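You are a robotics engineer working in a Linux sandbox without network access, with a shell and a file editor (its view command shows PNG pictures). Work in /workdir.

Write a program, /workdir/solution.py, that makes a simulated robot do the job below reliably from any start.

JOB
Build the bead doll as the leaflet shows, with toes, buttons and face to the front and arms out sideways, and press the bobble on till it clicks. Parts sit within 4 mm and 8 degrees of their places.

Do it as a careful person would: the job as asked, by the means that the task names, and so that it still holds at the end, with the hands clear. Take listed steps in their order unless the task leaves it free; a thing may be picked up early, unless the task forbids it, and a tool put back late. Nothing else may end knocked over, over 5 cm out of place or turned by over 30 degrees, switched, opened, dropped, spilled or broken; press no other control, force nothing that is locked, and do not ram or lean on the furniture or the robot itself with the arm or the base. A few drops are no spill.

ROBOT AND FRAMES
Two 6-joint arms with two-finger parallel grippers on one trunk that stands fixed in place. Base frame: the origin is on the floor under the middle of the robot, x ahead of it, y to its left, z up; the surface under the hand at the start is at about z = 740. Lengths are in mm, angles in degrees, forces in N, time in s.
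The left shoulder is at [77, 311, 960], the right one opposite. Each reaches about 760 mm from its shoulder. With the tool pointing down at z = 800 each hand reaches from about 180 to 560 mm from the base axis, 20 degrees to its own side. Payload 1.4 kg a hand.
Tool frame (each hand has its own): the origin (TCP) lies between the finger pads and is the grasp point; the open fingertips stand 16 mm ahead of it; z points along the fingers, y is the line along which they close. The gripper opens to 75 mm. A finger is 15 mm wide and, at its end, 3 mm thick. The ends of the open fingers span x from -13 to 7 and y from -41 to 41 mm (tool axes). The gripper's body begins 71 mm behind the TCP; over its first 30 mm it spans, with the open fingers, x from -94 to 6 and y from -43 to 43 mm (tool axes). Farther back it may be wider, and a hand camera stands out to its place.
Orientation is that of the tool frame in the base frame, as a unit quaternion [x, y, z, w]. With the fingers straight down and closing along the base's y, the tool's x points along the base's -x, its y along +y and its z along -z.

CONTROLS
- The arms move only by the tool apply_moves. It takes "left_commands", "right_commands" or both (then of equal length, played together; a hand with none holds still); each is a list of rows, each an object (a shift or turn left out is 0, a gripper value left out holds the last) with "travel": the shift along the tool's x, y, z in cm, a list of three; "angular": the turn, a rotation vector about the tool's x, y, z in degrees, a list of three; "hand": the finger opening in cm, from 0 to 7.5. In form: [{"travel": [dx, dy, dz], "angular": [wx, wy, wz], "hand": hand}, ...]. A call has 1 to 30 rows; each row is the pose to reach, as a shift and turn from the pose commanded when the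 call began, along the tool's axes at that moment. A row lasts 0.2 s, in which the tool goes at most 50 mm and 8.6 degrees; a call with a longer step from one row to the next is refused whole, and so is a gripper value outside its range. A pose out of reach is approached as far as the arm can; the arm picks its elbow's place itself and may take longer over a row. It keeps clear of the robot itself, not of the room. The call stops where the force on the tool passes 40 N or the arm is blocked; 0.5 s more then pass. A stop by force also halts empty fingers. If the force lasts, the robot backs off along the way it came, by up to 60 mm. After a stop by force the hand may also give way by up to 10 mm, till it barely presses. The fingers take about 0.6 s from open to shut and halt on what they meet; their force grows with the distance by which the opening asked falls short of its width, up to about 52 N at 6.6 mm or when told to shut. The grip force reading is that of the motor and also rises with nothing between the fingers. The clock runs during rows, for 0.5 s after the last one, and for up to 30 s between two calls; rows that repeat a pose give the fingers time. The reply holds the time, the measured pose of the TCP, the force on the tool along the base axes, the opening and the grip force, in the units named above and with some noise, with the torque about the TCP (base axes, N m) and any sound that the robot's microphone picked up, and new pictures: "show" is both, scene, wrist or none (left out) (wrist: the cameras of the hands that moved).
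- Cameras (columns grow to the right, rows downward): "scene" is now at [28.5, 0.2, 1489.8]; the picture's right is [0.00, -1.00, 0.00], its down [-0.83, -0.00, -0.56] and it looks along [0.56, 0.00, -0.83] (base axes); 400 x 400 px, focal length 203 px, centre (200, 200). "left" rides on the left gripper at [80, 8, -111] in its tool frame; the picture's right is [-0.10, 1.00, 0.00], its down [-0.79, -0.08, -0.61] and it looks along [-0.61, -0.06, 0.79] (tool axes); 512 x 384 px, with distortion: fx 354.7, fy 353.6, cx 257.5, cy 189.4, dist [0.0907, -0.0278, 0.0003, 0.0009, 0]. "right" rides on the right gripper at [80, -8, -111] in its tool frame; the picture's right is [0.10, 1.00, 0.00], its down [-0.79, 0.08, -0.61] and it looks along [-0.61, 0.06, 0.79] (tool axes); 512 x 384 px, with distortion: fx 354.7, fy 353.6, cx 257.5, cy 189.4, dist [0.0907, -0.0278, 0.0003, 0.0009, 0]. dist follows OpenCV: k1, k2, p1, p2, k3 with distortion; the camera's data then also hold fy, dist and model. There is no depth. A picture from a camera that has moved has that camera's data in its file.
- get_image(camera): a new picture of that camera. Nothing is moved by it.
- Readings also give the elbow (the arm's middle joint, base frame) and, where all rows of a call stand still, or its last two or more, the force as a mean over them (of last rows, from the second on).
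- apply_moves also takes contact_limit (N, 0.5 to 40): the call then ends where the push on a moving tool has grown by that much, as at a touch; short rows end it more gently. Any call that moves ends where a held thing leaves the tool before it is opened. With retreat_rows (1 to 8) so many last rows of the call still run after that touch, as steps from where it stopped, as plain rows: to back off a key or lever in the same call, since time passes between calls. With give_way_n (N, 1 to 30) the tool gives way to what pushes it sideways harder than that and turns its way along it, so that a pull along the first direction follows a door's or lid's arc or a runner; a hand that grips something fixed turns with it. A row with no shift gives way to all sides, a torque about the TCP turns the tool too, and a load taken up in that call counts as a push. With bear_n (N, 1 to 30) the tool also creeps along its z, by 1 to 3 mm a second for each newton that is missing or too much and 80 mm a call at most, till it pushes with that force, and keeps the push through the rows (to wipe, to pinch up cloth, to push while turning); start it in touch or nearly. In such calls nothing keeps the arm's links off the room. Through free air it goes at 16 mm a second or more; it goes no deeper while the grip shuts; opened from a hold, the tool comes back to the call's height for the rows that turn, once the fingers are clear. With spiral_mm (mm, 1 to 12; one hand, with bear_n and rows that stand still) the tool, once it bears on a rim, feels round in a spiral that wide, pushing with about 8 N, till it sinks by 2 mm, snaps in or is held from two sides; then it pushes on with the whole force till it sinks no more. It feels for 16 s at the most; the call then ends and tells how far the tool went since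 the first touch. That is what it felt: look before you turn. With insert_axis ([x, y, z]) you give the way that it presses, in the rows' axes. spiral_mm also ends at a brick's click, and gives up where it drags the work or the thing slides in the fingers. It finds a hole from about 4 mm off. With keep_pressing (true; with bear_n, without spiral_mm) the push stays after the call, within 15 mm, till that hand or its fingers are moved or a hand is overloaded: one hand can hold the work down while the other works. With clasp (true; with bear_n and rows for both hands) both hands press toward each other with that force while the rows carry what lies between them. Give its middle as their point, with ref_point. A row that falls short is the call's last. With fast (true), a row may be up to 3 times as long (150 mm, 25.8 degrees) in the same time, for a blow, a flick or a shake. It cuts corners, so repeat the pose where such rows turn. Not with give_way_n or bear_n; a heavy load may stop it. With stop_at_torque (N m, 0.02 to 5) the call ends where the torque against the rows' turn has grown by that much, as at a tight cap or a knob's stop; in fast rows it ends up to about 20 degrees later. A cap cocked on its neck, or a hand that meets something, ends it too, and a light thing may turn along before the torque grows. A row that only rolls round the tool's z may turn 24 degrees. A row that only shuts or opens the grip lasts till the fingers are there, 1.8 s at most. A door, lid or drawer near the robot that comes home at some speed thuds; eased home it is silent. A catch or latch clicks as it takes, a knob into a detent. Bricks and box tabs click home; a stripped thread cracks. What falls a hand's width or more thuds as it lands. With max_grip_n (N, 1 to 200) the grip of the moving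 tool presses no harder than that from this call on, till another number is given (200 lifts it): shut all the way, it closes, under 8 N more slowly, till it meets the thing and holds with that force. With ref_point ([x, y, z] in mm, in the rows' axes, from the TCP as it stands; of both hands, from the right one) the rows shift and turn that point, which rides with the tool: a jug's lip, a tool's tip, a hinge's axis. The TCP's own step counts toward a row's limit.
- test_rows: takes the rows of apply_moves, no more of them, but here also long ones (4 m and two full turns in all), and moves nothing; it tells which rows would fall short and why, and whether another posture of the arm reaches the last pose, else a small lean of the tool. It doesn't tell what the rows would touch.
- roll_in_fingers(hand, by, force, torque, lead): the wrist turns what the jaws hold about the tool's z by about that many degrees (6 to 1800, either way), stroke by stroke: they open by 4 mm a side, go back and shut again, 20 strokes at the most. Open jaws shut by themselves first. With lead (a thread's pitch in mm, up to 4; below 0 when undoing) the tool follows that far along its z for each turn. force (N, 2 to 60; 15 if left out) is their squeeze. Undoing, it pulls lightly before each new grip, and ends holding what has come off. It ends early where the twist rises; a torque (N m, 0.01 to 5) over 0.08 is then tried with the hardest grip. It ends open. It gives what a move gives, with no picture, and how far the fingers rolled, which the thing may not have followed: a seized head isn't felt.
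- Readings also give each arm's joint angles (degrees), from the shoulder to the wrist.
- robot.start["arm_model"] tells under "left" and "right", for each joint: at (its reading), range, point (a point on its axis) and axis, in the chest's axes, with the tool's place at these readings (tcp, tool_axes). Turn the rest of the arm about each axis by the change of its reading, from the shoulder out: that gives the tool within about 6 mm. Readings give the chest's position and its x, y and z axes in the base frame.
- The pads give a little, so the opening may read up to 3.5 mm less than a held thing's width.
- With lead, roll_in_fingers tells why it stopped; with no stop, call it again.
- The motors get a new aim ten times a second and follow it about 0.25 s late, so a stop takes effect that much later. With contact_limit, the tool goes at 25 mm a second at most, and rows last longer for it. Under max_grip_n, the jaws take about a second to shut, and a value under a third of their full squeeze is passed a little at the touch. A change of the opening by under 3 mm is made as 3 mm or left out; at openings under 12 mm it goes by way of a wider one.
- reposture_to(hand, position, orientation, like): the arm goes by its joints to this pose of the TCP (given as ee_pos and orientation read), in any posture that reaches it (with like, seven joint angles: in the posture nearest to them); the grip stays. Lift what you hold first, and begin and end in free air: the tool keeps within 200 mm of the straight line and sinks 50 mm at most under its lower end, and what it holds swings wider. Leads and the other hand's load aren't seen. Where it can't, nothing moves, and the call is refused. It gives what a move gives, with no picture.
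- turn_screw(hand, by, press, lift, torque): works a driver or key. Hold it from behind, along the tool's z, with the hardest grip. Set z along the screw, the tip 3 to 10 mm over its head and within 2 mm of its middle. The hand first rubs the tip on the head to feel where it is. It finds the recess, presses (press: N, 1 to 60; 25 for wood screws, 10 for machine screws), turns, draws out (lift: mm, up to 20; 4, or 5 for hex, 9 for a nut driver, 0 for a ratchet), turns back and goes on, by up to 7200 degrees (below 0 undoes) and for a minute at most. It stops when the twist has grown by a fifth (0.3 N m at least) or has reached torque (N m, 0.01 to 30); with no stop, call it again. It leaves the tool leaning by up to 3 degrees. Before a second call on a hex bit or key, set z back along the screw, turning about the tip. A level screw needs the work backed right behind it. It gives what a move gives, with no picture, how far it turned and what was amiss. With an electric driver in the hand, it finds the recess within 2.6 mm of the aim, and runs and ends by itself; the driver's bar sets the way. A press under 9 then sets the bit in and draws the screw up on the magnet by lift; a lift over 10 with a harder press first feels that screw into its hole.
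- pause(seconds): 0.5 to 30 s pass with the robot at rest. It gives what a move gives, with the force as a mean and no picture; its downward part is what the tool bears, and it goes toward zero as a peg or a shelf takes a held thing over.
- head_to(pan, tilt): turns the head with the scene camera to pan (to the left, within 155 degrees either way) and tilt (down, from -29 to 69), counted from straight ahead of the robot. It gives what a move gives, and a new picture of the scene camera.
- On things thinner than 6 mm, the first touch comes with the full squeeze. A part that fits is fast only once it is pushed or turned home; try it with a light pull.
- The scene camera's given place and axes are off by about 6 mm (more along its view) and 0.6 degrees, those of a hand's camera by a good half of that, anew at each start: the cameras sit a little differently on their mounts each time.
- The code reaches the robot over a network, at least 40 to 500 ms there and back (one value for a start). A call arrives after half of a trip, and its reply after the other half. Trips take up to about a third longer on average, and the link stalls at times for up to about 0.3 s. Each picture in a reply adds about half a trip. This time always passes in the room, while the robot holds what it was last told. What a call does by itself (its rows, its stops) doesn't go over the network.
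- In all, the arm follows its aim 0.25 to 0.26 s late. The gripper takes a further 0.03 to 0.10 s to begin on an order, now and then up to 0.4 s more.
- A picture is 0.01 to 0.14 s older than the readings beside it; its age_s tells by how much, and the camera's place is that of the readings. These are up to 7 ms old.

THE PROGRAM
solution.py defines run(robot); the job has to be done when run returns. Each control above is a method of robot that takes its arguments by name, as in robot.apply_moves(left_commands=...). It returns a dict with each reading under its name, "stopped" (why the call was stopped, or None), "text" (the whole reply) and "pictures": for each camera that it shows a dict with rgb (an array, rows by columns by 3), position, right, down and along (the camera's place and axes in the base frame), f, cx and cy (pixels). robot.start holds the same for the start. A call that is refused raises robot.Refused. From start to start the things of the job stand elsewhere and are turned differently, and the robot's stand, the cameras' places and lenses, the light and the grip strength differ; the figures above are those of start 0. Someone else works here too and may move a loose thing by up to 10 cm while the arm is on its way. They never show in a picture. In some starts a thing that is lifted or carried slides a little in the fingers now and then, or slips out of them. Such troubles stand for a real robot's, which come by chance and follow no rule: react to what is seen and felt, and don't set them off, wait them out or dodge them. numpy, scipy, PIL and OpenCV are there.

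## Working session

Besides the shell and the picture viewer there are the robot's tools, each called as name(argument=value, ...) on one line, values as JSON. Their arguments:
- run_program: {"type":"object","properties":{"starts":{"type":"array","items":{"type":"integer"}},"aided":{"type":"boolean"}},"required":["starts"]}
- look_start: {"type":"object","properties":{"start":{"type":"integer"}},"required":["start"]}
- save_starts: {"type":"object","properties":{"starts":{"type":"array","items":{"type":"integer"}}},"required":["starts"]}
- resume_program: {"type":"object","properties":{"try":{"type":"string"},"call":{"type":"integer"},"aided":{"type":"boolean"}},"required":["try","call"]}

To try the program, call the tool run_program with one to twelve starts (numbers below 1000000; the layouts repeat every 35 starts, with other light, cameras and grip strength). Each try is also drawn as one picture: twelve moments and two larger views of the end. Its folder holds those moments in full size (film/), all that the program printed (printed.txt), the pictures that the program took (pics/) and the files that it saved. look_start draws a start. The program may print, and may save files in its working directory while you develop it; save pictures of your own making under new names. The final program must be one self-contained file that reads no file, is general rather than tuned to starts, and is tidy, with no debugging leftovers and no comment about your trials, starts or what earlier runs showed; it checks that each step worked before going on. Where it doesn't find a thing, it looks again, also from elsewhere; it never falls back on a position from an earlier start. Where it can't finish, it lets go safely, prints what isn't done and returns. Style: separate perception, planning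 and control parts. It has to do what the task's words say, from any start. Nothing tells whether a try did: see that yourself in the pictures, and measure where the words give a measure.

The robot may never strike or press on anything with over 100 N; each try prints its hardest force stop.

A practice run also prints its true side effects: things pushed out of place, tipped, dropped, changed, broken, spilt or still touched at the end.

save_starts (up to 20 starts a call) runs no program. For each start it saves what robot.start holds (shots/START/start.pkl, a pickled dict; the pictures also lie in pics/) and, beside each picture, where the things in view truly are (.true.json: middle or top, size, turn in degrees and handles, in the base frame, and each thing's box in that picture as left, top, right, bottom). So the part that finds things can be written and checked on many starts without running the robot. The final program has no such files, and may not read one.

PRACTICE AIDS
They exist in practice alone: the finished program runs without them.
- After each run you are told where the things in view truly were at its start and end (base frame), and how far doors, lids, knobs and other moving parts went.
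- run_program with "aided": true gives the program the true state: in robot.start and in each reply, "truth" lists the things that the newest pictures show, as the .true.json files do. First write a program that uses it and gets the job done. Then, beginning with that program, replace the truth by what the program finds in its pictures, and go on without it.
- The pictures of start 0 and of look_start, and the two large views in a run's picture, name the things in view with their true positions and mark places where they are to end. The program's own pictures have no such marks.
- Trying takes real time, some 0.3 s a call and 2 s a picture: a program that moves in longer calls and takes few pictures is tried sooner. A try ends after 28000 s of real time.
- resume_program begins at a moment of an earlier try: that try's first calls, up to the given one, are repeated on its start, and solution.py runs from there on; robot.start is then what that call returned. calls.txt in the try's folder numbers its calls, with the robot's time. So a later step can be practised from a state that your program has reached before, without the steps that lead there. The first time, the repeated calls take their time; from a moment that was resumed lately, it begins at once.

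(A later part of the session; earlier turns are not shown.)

```bash
cd /workdir; cat src/planning.py src/doll.py
```

```text
from world import *
from scipy.spatial import cKDTree
from scipy.spatial.distance import cdist
from scipy.sparse.csgraph import dijkstra
# ---- begin
# ======================================================================================
# Planning, part 1: free space and ways through it. The robot is a set of balls (x, y, z, radius).
# ======================================================================================
def balls(points, radius):
    points = np.reshape(points, (-1, 3))
    return np.c_[points, np.full(len(points), radius)]


def thinned(points, spacing):
    return points[np.unique(np.round(points / spacing), axis=0, return_index=True)[1]]


@lru_cache(None)
def finger_balls():
    tip, root = finger_shape(0)[2:]
    return np.vstack([balls(thinned(tip.skin(2.5), 1.8), 0.8), balls(thinned(root.skin(4.5), 4.5), 1.6)])


def hand_balls(side, opening, fine=True):
    camera, half = np.array(CAMERA_BOX[side]), opening / 2
    body = [balls([(-44, 0, z) for z in range(-110, -200, -22)], 36), balls(camera, 22),
            balls(np.linspace((-10, 0, -122), camera, 5), 16)]
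    if not fine:
        return np.vstack([*body, *[balls([(x, sign * (half + y), z) for sign in (-1, 1)], radius) for x, y, z, radius in
                                   ((-5, 2, 2, 17), (-18, 8, -28, 30), (-15, 12, -68, 32), (-70, 12, -70, 34))]])
    finger = finger_balls() + [0, half, 0, 0]
    palm = [(x, y, -77) for x in np.linspace(-88, 0, 9) for y in np.linspace(-half - 19, half + 19, 9)]
    return np.vstack([finger, finger * [1, -1, 1, 1], balls(palm, 13), *body])


def link_balls(arm, q):
    """Balls along the arm, from the foot of its shoulder to the wrist."""
    _, points, axes = arm.chain.forward(q + arm.bend(q))
    foot, shoulder, elbow, knuckle = np.moveaxis(points[..., :4, :], -2, 0)
    wrist, swing = apply(arm.chain.pose(q + arm.bend(q)), np.array([[-44, 0, -166.3]]))[..., 0, :], axes[..., 4, :]
    centres = [foot - 50 * Z, foot, *np.linspace(shoulder, elbow, 7), *np.linspace(elbow, knuckle, 7)[1:],
               (knuckle + wrist) / 2 + 45 * swing, wrist + 60 * swing, wrist]
    return apply(arm.base(), np.stack(centres, -2)), np.array([62] * 3 + [46] * 6 + [42] * 6 + [38] * 3)


class Space:
    """What one arm has to keep clear of: the parts, the furniture, and the robot itself."""

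    AROUND = turn(Z, np.arange(0.0, 360.0, 10.0))[:, :2, 0]

    def __init__(self, world, side, without=(), other_posture=None):
        self.side, self.arm = side, world.arms[side]
        standing = [body for body in world.bodies if body.holder != side and body not in without]
        self.tree = cKDTree(np.vstack([np.zeros(3), *[apply(world.pose_of(body), skin_points(body.kind))
                                                      for body in standing]]))
        corners = [world.pose_of(body)[:2, 3] for body in world.bodies] + [(60, 300), (60, -300), (420, 0)]
        self.extent = (np.array(corners) @ self.AROUND.T).max(0)
        other = world.arms[opposite(side)]
        q = other.q if other_posture is None else other_posture
        hand, (links, radii) = hand_balls(opposite(side), other.opening, False), link_balls(other, q)
        self.other = np.vstack([apply(other.tool(q), hand[:, :3]), links]), np.r_[hand[:, 3], radii]

    def room_gaps(self, points, radii):
        """Clearance to what is not modelled: the leaflet leans back behind the parts, and the robot's stand is near."""
        x, y, z = np.moveaxis(points, -1, 0)
        outside = (points[..., :2] @ self.AROUND.T - self.extent).max(-1)
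        leaflet = np.maximum(0.84 * (75 + 0.65 * (z - TABLE) - outside), z - 1040)
        stand = np.minimum(np.maximum(x - 150, z - 880), np.maximum(x - 50, np.abs(y) - 130))
        return (np.minimum(leaflet, stand) - radii).min(-1)

    def gaps(self, q, opening, load=None, reach=16.0):
        """For each posture: the clearance of the arm and its load to the parts, up to reach, and to the table."""
        tools = self.arm.tool(q)
        fine, coarse = hand_balls(self.side, opening), hand_balls(self.side, opening, False)
        if load is not None:
            fine = np.vstack([fine, balls(apply(load.place, thinned(skin_points(load.kind), 4.0)), 1.5)])
        links, link_radii = link_balls(self.arm, q)
        hand = apply(tools, coarse[:, :3])
        body, radii = np.concatenate([hand, links[:, 8:]], 1), np.r_[coarse[:, 3], link_radii[8:]]
        gaps = np.minimum(self.room_gaps(body, radii), self.between(body, radii, *self.other) - 12)
        own = np.linalg.norm(hand[:, :, None] - links[:, None, :8], axis=-1) - coarse[:, 3, None] - link_radii[:8]
        gaps = np.minimum(np.minimum(gaps, own.min((1, 2)) - 4), reach)
        points, table = apply(tools, fine[:, :3]), np.zeros(len(q))
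        for group, sizes in ((points[:, fine[:, 3] < 5], fine[fine[:, 3] < 5, 3]),
                             (points[:, fine[:, 3] >= 5], fine[fine[:, 3] >= 5, 3] + 2), (links[:, 8:], link_radii[8:] + 5)):
            live = gaps > 0
            distance = self.tree.query(group[live], distance_upper_bound=reach + sizes.max())[0]
            gaps[live] = np.minimum(gaps[live], (distance - sizes).min(1, initial=reach))
        low = np.minimum((points[..., 2] - fine[:, 3] * (fine[:, 3] > 5)).min(1), (links[..., 2] - link_radii).min(1))
        return gaps, low - TABLE

    @staticmethod
    def between(points, radii, others, other_radii):
        distance = cdist(points.reshape(-1, 3), others).reshape(len(points), -1, len(others))
        return (distance - radii[:, None] - other_radii).min((1, 2))

    def route(self, start, goal, opening, load=None):
        """Postures that lead from one to another through free air, or None."""
        def gaps(q):
            return np.minimum(*self.gaps(np.array(q), opening, load, 25.0))

        def length(a, b):
            return np.linalg.norm((a - b) * [7, 8, 6, 4, 3, 1.5], axis=-1)

        ends, end_gaps = np.array([start, goal]), gaps([start, goal])

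        def free(a, b):
            way = np.linspace(a, b, int(length(a, b) / 14) + 2)
            needed = np.minimum(20, (end_gaps - 2 + 0.05 * length(way[:, None], ends)).min(1))
            return all((gaps(way[k::4]) >= needed[k::4]).all() for k in range(min(4, len(way))))

        if free(start, goal):
            return [goal]
        chance, tools, nodes = np.random.default_rng(0), self.arm.tool(ends), ends
        for spread in (0.5, 1.0, 1.6):
            lifted, room = self.arm.posture(np.vstack([shifted(tools, Z * 40 * k) for k in range(1, 6)]))
            share = chance.uniform(-0.1, 1.1, (90, 1))
            mixed = start + share * (goal - start) + spread * (chance.normal(size=(90, 6)) * [12, 12, 12, 15, 12, 12]
                                                               + [0, -12, -12, 5, 0, 0])
            fresh = np.vstack([lifted[room > 2] if nodes is ends else ends[:0], mixed[self.arm.chain.room(mixed) > 3]])
            nodes = np.vstack([nodes, fresh[gaps(fresh) > 20]])
            lengths, checked = length(nodes[:, None], nodes) + 40, set()
            lengths[0, 1] = lengths[1, 0] = 0
            for _ in range(60):
                before = dijkstra(lengths, indices=1, return_predecessors=True)[1]
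                if before[0] < 0:
                    break
                path = [0]
                while path[-1] != 1:
                    path.append(before[path[-1]])
                blocked = next((edge for edge in zip(path, path[1:])
                                if edge not in checked and not (free(*nodes[list(edge)]) and not checked.add(edge))), None)
                if blocked is None:
                    return list(nodes[path[1:]])
                lengths[blocked] = lengths[blocked[::-1]] = 0


def viewpoints(world, side, targets, across=None, facing=None, near=190.0):
    """Postures from which a hand's camera sees some points well, the best first. The line of sight is to be
    at right angles to across, or opposite to facing, if these are given."""
    arm, space, middle = world.arms[side], Space(world, side), targets.mean(0)
    grid = np.meshgrid(np.arange(0, 360, 15.0), [-30, -15, 0, 15, 30, 45, 60], [22.0, 33.0], [-18.0, 0.0, 18.0],
                       near + np.array([0, 35, 70, 110, 160]))
    heading, pitch, ahead, aside, distance = (values.ravel() for values in grid)
    axes = tool_axes(heading, pitch)
    sight = (axes @ turn(Y, -ahead) @ turn(X, aside))[:, :, 2]
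    cameras = middle - distance[:, None] * sight
    q, room = arm.posture(pose(cameras - axes @ arm.mount()[:3, 3], axes))
    cost = (distance / 100 + np.abs(aside) / 60 + ((sight[:, 2] + 0.5) / 0.35) ** 2 + np.clip(12 - room, 0, 12) / 12
            + np.linalg.norm(q - arm.q, axis=1) / 400)
    if across is not None:
        cost += 3 * (unit(sight[:, :2]) @ unit(across[:2])) ** 2
    if facing is not None:
        cost += 3 * (1 + unit(sight[:, :2]) @ unit(facing[:2]))
    usable = np.flatnonzero((room > 4) & ((ahead < 30) | (aside == 0)))
    usable = usable[np.argsort(cost[usable])][:400]
    other = world.arms[opposite(side)]
    screens = [(other.tool(), finger_shape(round(other.opening)) + palm_shape(round(other.opening)))]
    screens += [(body.place, bulk(body.kind)) for body in world.bodies
                if not body.holder and 45 < np.linalg.norm(body.place[:3, 3] - middle) < 130]
    found = []
    for batch in np.array_split(usable, len(usable) // 40 + 1):
        for k in batch[np.minimum(*space.gaps(q[batch], OPEN)) > 14] if len(batch) else ():
            offsets = targets - cameras[k]
            hit = cast([(shifted(place, -cameras[k]), solids) for place, solids in screens], unit(offsets))[0]
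            found.append((cost[k] + 5 * np.mean(hit < np.linalg.norm(offsets, axis=1) - 3), k))
        if len(found) > 25:
            break
    return [q[k] for _, k in sorted(found)]


# ======================================================================================
# Planning, part 2: grips, and the fewest moves that bring a part to where it belongs
# ======================================================================================
PAD = np.array([0.0, 0.0, 10.5])
AZIMUTHS = np.arange(0.0, 360.0, 10.0)

# A way to grip: the point between the pads, the width there, the height under which the fingertips may not go,
# how far the fingers may close off the part's x (or y), a lean of the axis that is gripped round, and a cost.
Hold = namedtuple("Hold", "centre width floor off_x off_y lean cost", defaults=(0, 180, -1, 0, 0))
HOLDS = {
    "shoe": [Hold((0, 0, 8), 20.4, 0, 20), Hold((0, -9.7, 6), 39.8, 0, -1, 0, cost=1.5)],
    "stocking": [Hold((0, 0, 24), 18)],
    "skirt": [Hold((0, 0, 100), 5.8), Hold((0, 0, 125), 5.8, cost=0.4)],
    "flounce": [Hold((0, 0, 4), 49.7)],
    "sash": [Hold((0, 0, 4), 28.4)],
    "bodice": [Hold((0, 0, 25), 30.8, 0, -1, 50)],
    "arm": [Hold((0, 0, 7.4), 19.2, -9, -1, 40), Hold((18, 0, -15.6), 8.4, -99, lean=-9.3, cost=1.5)],
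    "ruff": [Hold((0, 0, 4), 41)],
    "head": [Hold((0, 0, 15.8), 38)],
    "wig": [Hold((0, 0, 13), 45.8, 0, 20), Hold((0, 0, 22), 44.4, 16, cost=2.0)],
    "hat": [Hold((0, 0, 10), 29.6, 3)],
    "bobble": [Hold((0, 0, 8.5), 19.4)],
}


class Grips:
    """Poses of the tool in a part's frame, by column (a hold and a pitch) and azimuth."""

    def __init__(self, kind, pitches):
        tools, self.widths, costs = [], [], []
        tree = cKDTree(skin_points(kind))
        for hold in HOLDS[kind]:
            off_x = np.abs(AZIMUTHS % 180 - 90)
            allowed = (off_x <= hold.off_x) | (90 - off_x <= hold.off_y)
            hand = hand_balls("left", hold.width + 9)
            for pitch in pitches:
                tool = pose(hold.centre, turn(Y, hold.lean) @ tool_axes(AZIMUTHS, pitch)) @ pose(-PAD)
                lowest = apply(tool[0], np.array([(x, 0, FINGER[0][0]) for x in FINGER[0][1:3]]))[:, 2].min()
                tool = shifted(tool, Z * max(0, hold.floor + 1.8 - lowest) * (-45 < pitch < 75))
                gaps = (tree.query(apply(tool, hand[:, :3]), distance_upper_bound=45)[0] - hand[:, 3]).min(1)
                tools.append(tool)
                self.widths.append(hold.width)
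                costs.append(np.where(allowed & (gaps > 1.0), hold.cost + ((pitch - 25) / 55) ** 2 * (len(pitches) < 20), np.inf))
        self.tools, self.costs = np.array(tools), np.array(costs)


@lru_cache(None)
def grips(kind, fallen):
    return Grips(kind, np.arange(-180.0, 180.0, 10.0) if fallen else np.arange(-30.0, 71.0, 10.0))


class Stop:
    """A pose in which a part can be let go. It is reached straight down from rise, and may drop the last bit."""

    def __init__(self, place, rise=25.0, cost=0.0, drop=0.0, peg=None):
        self.place, self.rise, self.cost, self.drop, self.peg = place, rise, cost, drop, peg


Move = namedtuple("Move", "cost side grip width stop place drop")


class Journey:
    """The search for the cheapest sequence of moves of a part, by either hand, by way of stops on the table."""

    LEG = 6.0

    def __init__(self, world, body, start, goals, parking):
        self.world, self.body, self.round = world, body, not KINDS[body.kind].period
        self.spaces = [Space(world, side, [body], parking[opposite(side)]) for side in SIDES]
        table = grips(body.kind, bool(tilt_of(world.pose_of(body) if start else np.eye(4)) > 25 or body.fallen))
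        self.tools, self.widths, self.grip_costs = table.tools, np.array(table.widths), table.costs
        if body.holder:
            self.tools = np.vstack([self.tools, (upright((0, 0, 0), AZIMUTHS) @ inverse(body.place))[None]])
            self.widths = np.r_[self.widths, world.arms[body.holder].opening + 1.5]
            self.grip_costs = np.vstack([self.grip_costs, np.where((AZIMUTHS == 0) | self.round, 0, np.inf)])
        self.start, self.goals = start, goals
        self.stops, self.costs, self.drops, self.checked = [], {}, {}, {}
        self.add([start] * bool(start) + goals)

    def add(self, stops):
        """Cost of each grip of each hand at these stops, as far as reach goes."""
        for stop in stops:
            tools = stop.place @ self.tools
            costs = np.full((2, *self.grip_costs.shape), np.inf)
            likely = np.isfinite(self.grip_costs) & (tools[..., 2, 2] < -0.25) & (np.abs(tools[..., 2, 1]) < 0.45)
            for k, space in enumerate(self.spaces):
                room = space.arm.posture(np.array([shifted(tools[likely], Z * h) for h in (0, stop.rise + 8)]))[1].min(0)
                costs[k][likely] = np.where(room > 4, self.grip_costs[likely] / 2 + 8 / np.maximum(room, 1), np.inf)
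            self.stops.append(stop)
            self.costs[stop], self.drops[stop] = costs, np.zeros(costs.shape)
            self.checked[stop] = ~np.isfinite(costs)

    def check(self, stop, side, column):
        """Add the cost of tight room, for all azimuths of one column."""
        space, picked = self.spaces[side], (side, column, ~self.checked[stop][side, column])
        tools = (stop.place @ self.tools[column])[picked[2]]
        heights = np.r_[np.arange(0, stop.drop + 1, 12.0), stop.drop + min(stop.rise, 20)]
        q = space.arm.posture(np.vstack([shifted(tools, Z * height) for height in heights]))[0]
        gaps, table = (values.reshape(len(heights), -1) for values in space.gaps(q, self.widths[column] + 4, reach=10.0))
        gaps = np.minimum.accumulate(np.where(table > 0.6, gaps, 0)[::-1])[::-1][:-1]
        extra = np.where(gaps > 0.7, 4 / np.maximum(gaps, 0.1) + heights[:-1, None] / 25, np.inf)
        self.costs[stop][picked] += extra.min(0)
        self.drops[stop][picked] = heights[extra.argmin(0)]
        self.checked[stop][side, column] = True

    def cheapest(self):
        """The best way by the costs known so far, as (stop, index of the grip) for each taking and leaving."""
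        full = np.array([self.costs[stop] for stop in self.stops])
        costs = (full.min(-1, keepdims=True) if self.round else full).reshape(len(self.stops), -1)
        own = np.array([stop.cost for stop in self.stops])
        remaining, onward = np.where([stop in self.goals for stop in self.stops], own, np.inf), {}
        for _ in range(5 if len(self.stops) > len(self.goals) + 1 else 0):
            arriving = costs + remaining[:, None]
            leaving = costs + arriving.min(0) + self.LEG + own[:, None]
            for k in np.flatnonzero(leaving.min(1) < remaining - 1e-6):
                if self.stops[k] not in (self.start, *self.goals):
                    remaining[k], onward[k] = leaving[k].min(), leaving[k].argmin()
        arriving = costs + remaining[:, None]
        shape = (*full.shape[1:3], 1 if self.round else len(AZIMUTHS))
        if self.start:
            grip = (costs[0] + arriving.min(0)).argmin()
            total, visits = costs[0, grip] + arriving[:, grip].min(), [(0, grip)]
        else:
            grip = np.ravel_multi_index((SIDES.index(self.body.holder), shape[1] - 1, 0), shape)
            total, visits = arriving[:, grip].min(), []
        while np.isfinite(total):
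            k = arriving[:, grip].argmin()
            visits.append((k, grip))
            if k not in onward:
                break
            grip = onward[k]
            visits.append((k, grip))
        indices = [(self.stops[k], *np.unravel_index(grip, shape)) for k, grip in visits]
        return total, [(stop, (side, column, self.costs[stop][side, column].argmin() if self.round else azimuth))
                       for stop, side, column, azimuth in indices]

    def solve(self):
        """The first move of the best way, or None."""
        while True:
            total, visits = self.cheapest()
            if not np.isfinite(total):
                return None
            unchecked = [(stop, index) for stop, index in visits if not self.checked[stop][index]]
            for stop, index in unchecked:
                if not self.checked[stop][index]:
                    self.check(stop, *index[:2])
            if not unchecked:
                break
        (_, taken), (stop, left) = visits[0], visits[bool(self.start)]
        grip = self.tools[taken[1:]] if self.start else inverse(self.body.place)
        place = stop.place @ self.tools[left[1:]] @ inverse(grip)
        return Move(total, SIDES[left[0]], grip, self.widths[left[1]], stop, place, self.drops[stop][left])
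from planning import *
# ---- begin
# ======================================================================================
# Planning, part 3: where the parts belong, and where they may be put down on the way
# ======================================================================================
# The leaflet's steps: the part, the part whose peg it goes on, its place there, and the height of the peg's tip.
Step = namedtuple("Step", "kind support sideways height tip")
STEPS = [Step("shoe", "plinth", 15, 15.2, 85), Step("stocking", "plinth", 15, 29.3, 85),
         Step("skirt", "plinth", 0, 64.3, 85), Step("flounce", "skirt", 0, 39.9, 175),
         Step("sash", "skirt", 0, 54.5, 175), Step("bodice", "skirt", 0, 62.7, 175), Step("arm", "bodice", 27, 19.3, 34.1),
         Step("ruff", "skirt", 0, 97.9, 175), Step("head", "skirt", 0, 104.8, 175), Step("wig", "skirt", 0, 107.5, 175),
         Step("hat", "skirt", 0, 141, 175), Step("bobble", "skirt", 0, 162, 175)]
HOVER = 22.0


class Doll:
    def __init__(self, world):
        self.world = world
        self.plinth = world.of_kind("plinth")[0]
        if self.plinth.place[0, 1] < 0:
            world.spin(self.plinth, 180.0, 2.0)
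        self.plinth.mounted = True
        self.table_top = ConvexHull([body.place[:2, 3] for body in world.bodies]).equations

    @property
    def parts(self):
        return [self.plinth] + [body for body in self.world.bodies if body.mounted and body is not self.plinth]

    def seats(self, step):
        """The places for a kind of part, each as a stop."""
        support = self.world.of_kind(step.support)[0]
        to_front = wrap(yaw_of(self.plinth.place) - yaw_of(support.place)) if step.support == "skirt" else 0.0
        signs = (-1, 1) if step.sideways else (0,)
        turns = [180.0 * (step.kind == "arm" and sign < 0) for sign in signs]
        return [Stop(support.place @ upright((sign * step.sideways, 0, step.height), to_front + angle),
                     step.tip - step.height + HOVER, drop=0 if KINDS[step.kind].period or step.kind == "bobble" else 60,
                     peg=(support, step.tip - step.height)) for sign, angle in zip(signs, turns)]

    def misfit(self, body, seat):
        """How far a part is from a seat: sideways, upwards, in tilt and in yaw."""
        offset = inverse(seat.place) @ self.world.pose_of(body)
        period = KINDS[body.kind].period
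        yaw = (yaw_of(offset) + body.front + period / 2) % period - period / 2 if period else 0.0
        return np.hypot(*offset[:2, 3]), offset[2, 3], tilt_of(offset), yaw

    def goals(self, step, body):
        """The seats that no other part has taken, for each way round that the part may sit."""
        taken = [other.place[:3, 3] for other in self.world.of_kind(step.kind) if other.mounted and other is not body]
        turns = (0.0, 180.0) if KINDS[step.kind].period == 180 else (0.0,)
        return [Stop(seat.place @ upright((0, 0, 0), angle - body.front), seat.rise, drop=seat.drop, peg=seat.peg)
                for seat in self.seats(step) if all(np.linalg.norm(seat.place[:3, 3] - at) > 10 for at in taken)
                for angle in turns]

    def departure(self, body):
        """A part's present pose as a stop, with the height it must be lifted to come off a peg."""
        pegs = [(self.plinth, (-15, 15), 85), *[(rest, (-26, 26), 65) for rest in self.world.of_kind("rest")],
                *[(skirt, (0,), 175) for skirt in self.world.of_kind("skirt")],
                *[(bodice, (-27, 27), 34.1) for bodice in self.world.of_kind("bodice")]]
        if body.kind == "skirt":
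            pegs = [(self.plinth, (0,), 85)]
        for support, sideways, tip in pegs:
            x, y, z = (inverse(self.world.pose_of(support)) @ body.place)[:3, 3]
            if support is not body and 5 < z < tip and np.hypot(np.abs(x - np.array(sideways)).min(), y) < 5:
                return Stop(body.place, tip - z + HOVER, peg=(support, tip - z))
        return Stop(body.place, 35.0)

    def spots(self, body, count=5):
        """Free places on the table, spread over where the hands reach well."""
        grid = np.stack(np.meshgrid(np.arange(230.0, 600.0, 15.0), np.arange(-260.0, 400.0, 15.0)), -1).reshape(-1, 2)
        grid = grid[(grid @ self.table_top[:, :2].T + self.table_top[:, 2]).max(1) < -5]
        others = [apply(other.place, skin_points(other.kind))[:, :2] for other in self.world.bodies
                  if other is not body and not other.holder]
        room = cKDTree(np.vstack(others)).query(grid)[0] - np.linalg.norm(skin_points(body.kind)[:, :2], axis=1).max()
        room = np.minimum(room, np.linalg.norm(grid - self.plinth.place[:2, 3], axis=1) - 100)
        merit, spots = np.where(room > 8, np.minimum(room, 40) - np.abs(grid[:, 0] - 370) / 12, -np.inf), []
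        while len(spots) < count and np.isfinite(merit.max()):
            spots.append(grid[merit.argmax()])
            merit[np.linalg.norm(grid - spots[-1], axis=1) < 85] = -np.inf
        return spots

    def lay_bys(self, body):
        """Stops on the table, and on the free posts of the rest, where a part can be gripped anew."""
        kind, stops = body.kind, []
        ways = [(way, 2.0) for way in attitudes(kind)[1:] if 70 < tilt_of(way) < 110] * body.fallen
        ways += [(np.eye(4), 0.0)] * (kind != "arm")
        for spot in self.spots(body):
            for way, cost in ways:
                yaws = np.arange(0.0, 360.0, 30.0) if KINDS[kind].period or cost else [0.0]
                stops += [Stop(upright((*spot, TABLE), yaw) @ way, 35.0, cost) for yaw in yaws]
        for rest in self.world.of_kind("rest") * (kind == "arm"):
            for post in (rest.place @ pose((x, 0, POST)) for x in (-26, 26)):
                if all(other is body or np.linalg.norm(other.place[:3, 3] - post[:3, 3]) > 10 for other in self.world.bodies):
                    stops += [Stop(post @ upright((0, 0, 0), yaw), 65 - POST + HOVER, 1.0, peg=(rest, 65 - POST))
                              for yaw in np.arange(0.0, 360.0, 20.0)]
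        return stops

    def plan(self, body, goals, parking):
        """The next move of a part towards one of the goals: directly if that is easy, else by way of lay-bys."""
        journey = Journey(self.world, body, None if body.holder else self.departure(body), goals, parking)
        move = journey.solve()
        if move is None or move.cost > Journey.LEG + 2:
            journey.add(self.lay_bys(body))
            move = journey.solve()
        return move
```

```bash
cd /workdir; cat src/world.py src/control.py
```

```text
from vision import *
# ---- begin
# ======================================================================================
# Perception, part 2: one Kalman filter for the errors of both arms and the poses of all parts
# ======================================================================================
def spread_of(across, upward, tilt, yaw):
    return np.diag([across, across, upward, tilt, tilt, yaw]) ** 2.0


def own_step(place):
    """The step of a pose along its own axes, for a shift of the room and a turn of it about the origin."""
    back = place[:3, :3].T
    return np.block([[back, -np.radians(back @ skew(place[:3, 3]))], [np.zeros((3, 3)), back]])


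class Body:
    """A part. Its pose is in the room's frame, or in the tool's frame while a hand holds it."""

    def __init__(self, kind, slot):
        self.kind, self.slot = kind, slot
        self.place = self.holder = None
        self.mounted = self.fallen = False
        self.forget()

    def forget(self):
        self.faced = self.kind not in MARKED
        self.votes = np.zeros(len(YAWS))
        self.seen_from, self.misses = [], 0

    @property
    def solids(self):
        return SHAPES[self.kind] if self.faced else plain(self.kind)

    @property
    def front(self):
        """The likeliest turn from the part's frame to its front."""
        if self.faced:
            return 0.0
        return YAWS[np.where((YAWS % 180 == 0) | (self.kind != "bodice"), self.votes, -np.inf).argmax()]

    @property
    def confirmed(self):
        """Seen from places far enough apart to rule out a look-alike at another height."""
        return not self.misses and len(self.seen_from) > 1 and np.ptp(self.seen_from, axis=0).max() > 40


class Calibration:
    """Where the tool and the camera of one arm truly are, given its joint readings."""

    BASE, OFFSET, SCALE, SAG, MOUNT, LOCAL = (slice(6 * k, 6 * k + 6) for k in range(6))
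    SPREAD = np.array([6, 6, 6, 0.5, 0.8, 0.5, 0.6, 0.8, 0.8, 3.2, 2.4, 2.6, *[0.007] * 6,
                       0, 0.06, 0.1, 0.3, 0.5, 0.5, 2, 2, 4.5, 0.3, 0.3, 0.3, 0.07, 0.07, 0.1, 0.15, 0.15, 0.15])
    USUAL = np.array([20.0, 40.0, 70.0, 50.0, 90.0, 0.0])
    MASSES = np.array([1.3, 1.0, 0.45, 0.4, 0.7])

    def __init__(self, start, side, first):
        self.chain = Chain(start, side)
        data = start["pictures"][side]
        axes = rotation(rotation_vector(np.c_[data["right"], data["down"], data["along"]]))
        self.nominal_mount = inverse(self.chain.tool) @ pose(data["position"], axes)
        self.values = np.zeros(len(self.SPREAD))
        self.values[4] = -1.0
        self.slot = slice(first, first + len(self.SPREAD))
        self.q, self.opening = self.chain.home, start[side + "_width"]

    @classmethod
    def covariance(cls):
        """An offset of the wrist's pitch turns the hand about the fingertips more than it shifts them."""
        factor = np.diag(cls.SPREAD)
        factor[0, 9] = 4.0 * cls.SPREAD[9]
        return factor @ factor.T

    def load(self, q):
        """Rough torque of the arm's own weight on each joint."""
        tool, points, axes = self.chain.forward(q)
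        centres = np.concatenate([(points[..., 1:3, :] + points[..., 2:4, :]) / 2, points[..., 4:, :],
                                  apply(tool, np.array([[-45.0, 0, -85]]))], -2)
        carried = np.triu(np.tile(self.MASSES, (6, 1)), -1)
        moments = carried @ centres - carried.sum(1)[:, None] * points
        return 0.00981 * (axes[..., 1] * moments[..., 0] - axes[..., 0] * moments[..., 1])

    def bend(self, q):
        v = self.values
        return v[self.OFFSET] + v[self.SCALE] * (q - self.USUAL) + v[self.SAG] * self.load(q) + v[self.LOCAL]

    def base(self):
        pivot = pose(self.chain.base)
        return nudged(pivot, self.values[self.BASE]) @ inverse(pivot)

    def mount(self):
        return nudged(self.nominal_mount, self.values[self.MOUNT])

    def tool(self, q=None):
        q = self.q if q is None else q
        return self.base() @ self.chain.pose(q + self.bend(q))

    def camera(self):
        return self.tool() @ self.mount()

    def posture(self, tools):
        """The joint readings at which the tool truly has these poses, and their room to the joints' limits."""
        q, room = self.chain.solve(inverse(self.base()) @ tools)
        near = np.minimum(room, self.chain.room(q) + 10) > 0
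        q[near] -= self.bend(q[near] - self.bend(q[near]))
        return q, np.minimum(room, self.chain.room(q))

    def twists(self, camera):
        """How the tool, or the camera, moves in the room with each value: shift at the origin, and turn."""
        def about(points, axes):
            return np.hstack([np.radians(np.cross(points, axes)), axes]).T

        def free(frame):
            axes = frame[:3, :3].T
            return np.hstack([np.hstack([axes, np.zeros((3, 3))]).T, about(frame[:3, 3], axes)])

        base = self.base()
        _, points, axes = self.chain.forward(self.q + self.bend(self.q))
        joints = about(apply(base, points), axes @ base[:3, :3].T)
        return np.hstack([free(base @ pose(self.chain.base)), joints, joints * (self.q - self.USUAL),
                          joints * self.load(self.q), free(self.camera()) * camera, joints])


class World:
    FLOOR = np.diag([0.1, 0.1, 0.1, 0.4, 0.4, 0.4]) ** 2

    def __init__(self, start):
        size = len(Calibration.SPREAD)
        self.arms = {side: Calibration(start, side, k * size) for k, side in enumerate(SIDES)}
        self.covariance = np.kron(np.eye(2), Calibration.covariance())
        self.bodies = []

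    def of_kind(self, kind):
        return [body for body in self.bodies if body.kind == kind]

    def held_by(self, side):
        return next((body for body in self.bodies if body.holder == side), None)

    def pose_of(self, body):
        return body.place if body.holder is None else self.arms[body.holder].tool() @ body.place

    def add(self, kind, place, spread):
        size = len(self.covariance)
        self.covariance = np.pad(self.covariance, (0, 6))
        self.bodies.append(Body(kind, slice(size, size + 6)))
        self.put(self.bodies[-1], place, spread)
        return self.bodies[-1]

    def put(self, body, place, spread, holder=None):
        """Forget what was known of a part's pose. The spread is along the room's axes."""
        body.place, body.holder = place, holder
        self.covariance[body.slot] = self.covariance[:, body.slot] = 0
        self.loosen([body], spread)

    def remove(self, body):
        self.bodies.remove(body)
        keep = np.delete(np.arange(len(self.covariance)), body.slot)
        self.covariance = self.covariance[np.ix_(keep, keep)]
        for number, other in enumerate(self.bodies[::-1]):
            other.slot = slice(len(keep) - 6 * number - 6, len(keep) - 6 * number)

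    def loosen(self, bodies, spread, frame=None):
        """Some parts may have moved as one, about the first one's origin or along the axes of a frame."""
        frame = pose(self.pose_of(bodies[0])[:3, 3]) if frame is None else frame
        slope = np.zeros((len(self.covariance), 6))
        for body in bodies:
            slope[body.slot] = own_step(inverse(frame) @ self.pose_of(body))
        self.covariance += slope @ spread @ slope.T

    def transfer(self, body, holder):
        """A hand takes a part, or lets it go, without moving it."""
        side, place = holder or body.holder, self.pose_of(body)
        change = np.eye(len(self.covariance))
        change[body.slot, self.arms[side].slot] = (-1 if holder else 1) * own_step(place) @ self.arms[side].twists(False)
        self.covariance = change @ self.covariance @ change.T
        body.place, body.holder = inverse(self.arms[side].tool()) @ place if holder else place, holder

    def constrain(self, misfit, bodies, tolerances):
        """Take in that a function of these parts' poses is zero, within the tolerances."""
        now, slope = misfit(*[body.place for body in bodies]), np.zeros((len(tolerances), len(self.covariance)))
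        for body in bodies:
            for column, step in enumerate(np.eye(6) * 0.01, body.slot.start):
                places = [nudged(other.place, step) if other is body else other.place for other in bodies]
                slope[:, column] = (misfit(*places) - now) / 0.01
        gain = np.linalg.solve(slope @ self.covariance @ slope.T + np.diag(tolerances) ** 2, slope @ self.covariance).T
        self.correct(-gain @ now)
        self.covariance -= gain @ (slope @ self.covariance)

    def correct(self, change):
        for arm in self.arms.values():
            arm.values += change[arm.slot]
        for body in self.bodies:
            body.place = nudged(body.place, change[body.slot])

    def spin(self, body, angle, doubt):
        """Turn a part's frame about its axis, to where its front has been found."""
        change = np.eye(len(self.covariance))
        change[body.slot, body.slot] = np.kron(np.eye(2), turn(Z, -angle))
        body.place, self.covariance = body.place @ upright((0, 0, 0), angle), change @ self.covariance @ change.T
        last = body.slot.stop - 1
        self.covariance[last] = self.covariance[:, last] = 0
        self.covariance[last, last] = doubt ** 2

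    def move_arm(self, side, q, opening):
        """The arm is at a new posture: the part of its error that no model explains has changed a little."""
        arm = self.arms[side]
        kept = np.exp(-(np.linalg.norm(q - arm.q) / 35) ** 1.3)
        local = np.arange(len(self.covariance))[arm.slot][arm.LOCAL]
        arm.values[arm.LOCAL] *= kept
        self.covariance[local] *= kept
        self.covariance[:, local] *= kept
        self.covariance[local, local] += (1 - kept ** 2) * arm.SPREAD[arm.LOCAL] ** 2
        arm.q, arm.opening = q, opening

    def slope(self, side, place, holder=None, slot=None):
        """How a pose seen by a camera changes with the state, as a step along its own axes."""
        to_own = own_step(place)
        slope = np.zeros((6, len(self.covariance)))
        slope[:, self.arms[side].slot] -= to_own @ self.arms[side].twists(True)
        if holder is not None:
            slope[:, self.arms[holder].slot] += to_own @ self.arms[holder].twists(False)
        if slot is not None:
            slope[:, slot] += np.eye(6)
        return slope

    def expect(self, side, body):
        """A part's pose in a camera's frame, and its slope. A body of None stands for that hand's fingers."""
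        if body is None:
            place, slope = self.arms[side].tool(), self.slope(side, self.arms[side].tool(), side)
        else:
            place, slope = self.pose_of(body), self.slope(side, self.pose_of(body), body.holder, body.slot)
        return inverse(self.arms[side].camera()) @ place, slope

    def spread_seen(self, side, body):
        place, slope = self.expect(side, body)
        return place, slope @ self.covariance @ slope.T + self.FLOOR

    def surprise(self, side, body, fit):
        """Squared Mahalanobis distance between a fit and what was expected."""
        place, spread = self.spread_seen(side, body)
        step = step_between(place, fit.place)
        return step @ np.linalg.solve(np.eye(6) + fit.information @ spread, fit.information @ step)

    def absorb(self, side, body, fit):
        """Update the state with a fit, relinearising once."""
        soften = np.linalg.inv(np.eye(6) + fit.information @ self.FLOOR)
        information, pull = soften @ fit.information, soften @ fit.pull
        done = np.zeros(len(self.covariance))
        for _ in range(2):
            place, slope = self.expect(side, body)
            gain = self.covariance @ slope.T @ np.linalg.inv(information @ slope @ self.covariance @ slope.T + np.eye(6))
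            change = gain @ (pull + information @ (step_between(place, fit.linearised) + slope @ done)) - done
            done += change
            self.correct(change)
        self.covariance -= gain @ (information @ slope @ self.covariance)
        self.covariance = (self.covariance + self.covariance.T) / 2
from shapes import *
# ---- begin
# ======================================================================================
# Control: moving an arm with soft, sticky joints. Poses here are as the motors read them.
# ======================================================================================
class Trouble(Exception):
    """A step did not go as planned; the caller may look again and retry."""


class Arm:
    # How far the command must lead a joint, going up and going down, before it follows.
    DRAG = np.array([[0.45, 1.0, 0.8, 1.0, 0.95, 0.95], [0.45, 1.45, 1.05, 1.0, 0.95, 0.95]])
    # Scatter of the smallest step that each joint can make.
    SCATTER = np.array([0.08, 0.16, 0.2, 0.14, 0.1, 0.1])
    SUBSETS = [np.flatnonzero(pick) for pick in np.ndindex(*[2] * 6) if any(pick)]

    def __init__(self, robot, side):
        self.robot, self.side = robot, side
        self.chain = Chain(robot.start, side)
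        self.drag = self.DRAG.copy()
        self.read(robot.start)
        self.aim, self.aim_pose = self.q.copy(), self.chain.pose(self.q)

    def read(self, reply):
        """Take the joint angles from a reply, refined by the tool's pose, which is read more finely."""
        q = np.array(reply[self.side + "_joint angles"])[Chain.JOINTS]
        tool, slope = self.chain.pose(q), self.chain.jacobian(q)
        axes = Rotation.from_quat(reply[self.side + "_orientation"]).as_matrix()
        miss = np.r_[reply[self.side + "_ee_pos"] - tool[:3, 3], rotation_vector(axes @ tool[:3, :3].T), np.zeros(6)]
        noise = np.repeat([0.1, 0.12, 0.05, 0.05], 3)
        self.q = q + np.linalg.lstsq(np.vstack([slope, np.eye(6)]) / noise[:, None], miss / noise, rcond=None)[0]
        self.opening, self.reply = reply[self.side + "_width"], reply

    def rows(self, postures):
        steps = step_between(self.aim_pose, self.chain.pose(np.array(postures)))
        return [{"travel": list(step[:3] / 10), "angular": list(step[3:])} for step in steps]

    def spaced(self, postures, stride=40.0, twist=7.5):
        """The way through these postures, filled in so that no row is too long."""
        filled = []
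        for a, b in zip(postures, postures[1:]):
            count = 1
            while True:
                way = np.linspace(a, b, count + 1)
                tools = self.chain.pose(way)
                steps = step_between(tools[:-1], tools[1:])
                excess = max(np.linalg.norm(steps[:, :3], axis=1).max() / stride,
                             np.linalg.norm(steps[:, 3:], axis=1).max() / twist, np.abs(b - a).max() / count / 10)
                if excess <= 1:
                    break
                count = max(count + 1, int(count * excess))
            filled.extend(way[1:])
        return filled

    def send(self, postures, opening=None, **options):
        """Command these postures one after the other, and return the sounds that were heard."""
        postures = self.spaced([self.aim, *np.clip(postures, self.chain.low + 0.3, self.chain.high - 0.3)], 48, 8.3)
        heard = ""
        for first in range(0, len(postures), 30):
            batch = postures[first:first + 30]
            rows = self.rows(batch)
            if opening is not None:
                rows = [dict(row, hand=float(np.clip(opening, 0, OPEN)) / 10) for row in rows]
            reply = self.robot.apply_moves(**{self.side + "_commands": rows}, **options)
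            self.read(reply)
            self.aim, self.aim_pose = batch[-1], self.chain.pose(batch[-1])
            heard += " ".join(str(value) for key, value in reply.items() if "sound" in key)
            if reply["stopped"] or "out of reach" in reply["text"]:
                self.resynchronise()
                raise Trouble(f"the {self.side} arm was stopped: {reply['stopped'] or 'out of reach'}")
        return heard

    def resynchronise(self):
        """After a stop the commanded pose is unknown: command the pose that is read."""
        position, orientation, joints = (self.reply[f"{self.side}_{key}"]
                                         for key in ("ee_pos", "orientation", "joint angles"))
        self.aim = self.q.copy()
        self.aim_pose = pose(position, Rotation.from_quat(orientation).as_matrix())
        try:
            self.read(self.robot.reposture_to(hand=self.side, position=position, orientation=orientation, like=joints))
        except self.robot.Refused:
            pass

    def slack(self, q):
        """The command under which the joints stay at q."""
        return q + (self.drag[0] - self.drag[1]) / 2

    def lead(self, motion):
        share = np.clip(np.abs(motion) / 0.03, 0, 1)
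        return self.slack(0) * (1 - share) + share * np.where(motion > 0, self.drag[0], -self.drag[1])

    def follow(self, way, stride=40.0, opening=None, **options):
        """Go through the postures, leading each joint by its friction, and relax at the end."""
        way = np.array([self.q, *self.spaced([self.q, *way], stride, min(7.5, stride / 2))])
        way = np.insert(way, -1, (way[-2] + 2 * way[-1]) / 3, axis=0)
        rows = [q + self.lead(motion) for q, motion in zip(way[1:], np.diff(way, axis=0))]
        return self.send([*rows, self.slack(way[-1])], opening, **options)

    def twitch(self, change):
        """Move some joints a little, and learn from how far they went."""
        before = self.q
        heard = self.follow([before + change], stride=3.0)
        moved = np.flatnonzero(change)
        short = (before + change - self.q)[moved] * np.sign(change[moved])
        self.drag[(change[moved] < 0).astype(int), moved] += 0.6 * np.clip(short, -0.3, 0.3)
        self.drag = np.clip(self.drag, 0.5 * self.DRAG, 1.7 * self.DRAG)
        return heard

    def miss(self, goal, point):
        """Shift and turn that bring a point that rides with the tool to its place at the goal posture."""
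        tool, target = self.chain.pose(self.q), self.chain.pose(goal)
        return np.r_[apply(target, point[None])[0] - apply(tool, point[None])[0],
                     rotation_vector(target[:3, :3] @ tool[:3, :3].T)]

    def step(self, goal, point, across, upward, angle):
        """One twitch towards the goal, with no more joints than are worth their scatter."""
        scale = 1 / np.array([across, across, upward, angle, angle, angle])
        miss = scale * self.miss(goal, point)
        slope = scale[:, None] * self.chain.jacobian((self.q + goal) / 2, apply(self.chain.pose((self.q + goal) / 2), point[None])[0])
        best, change = np.inf, np.zeros(6)
        for joints in self.SUBSETS:
            steps = np.linalg.lstsq(slope[:, joints], miss, rcond=None)[0]
            left = miss - slope[:, joints] @ steps
            cost = left @ left + ((slope[:, joints] * self.SCATTER[joints]) ** 2).sum()
            if cost < best:
                best, change = cost, np.zeros(6)
                change[joints] = steps
        return self.twitch(change)

    def settle(self, goal, point, across, upward, angle, tries=12):
        """Twitch until the point is at its place within the tolerances; return the miss as a share of them."""
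        for attempt in range(tries + 1):
            miss = self.miss(goal, point)
            worst = max(np.hypot(*miss[:2]) / across, abs(miss[2]) / upward, np.linalg.norm(miss[3:]) / angle)
            if worst < 1 + 0.04 * attempt or attempt == tries:
                return worst
            self.step(goal, point, across, upward, angle)

    def set_fingers(self, opening, force=None):
        options = {} if force is None else {"max_grip_n": force}
        return self.send([self.aim] * 3, opening, **options)

    def picture(self):
        self.send([self.aim], show="wrist")
        return self.reply["pictures"][self.side]
```

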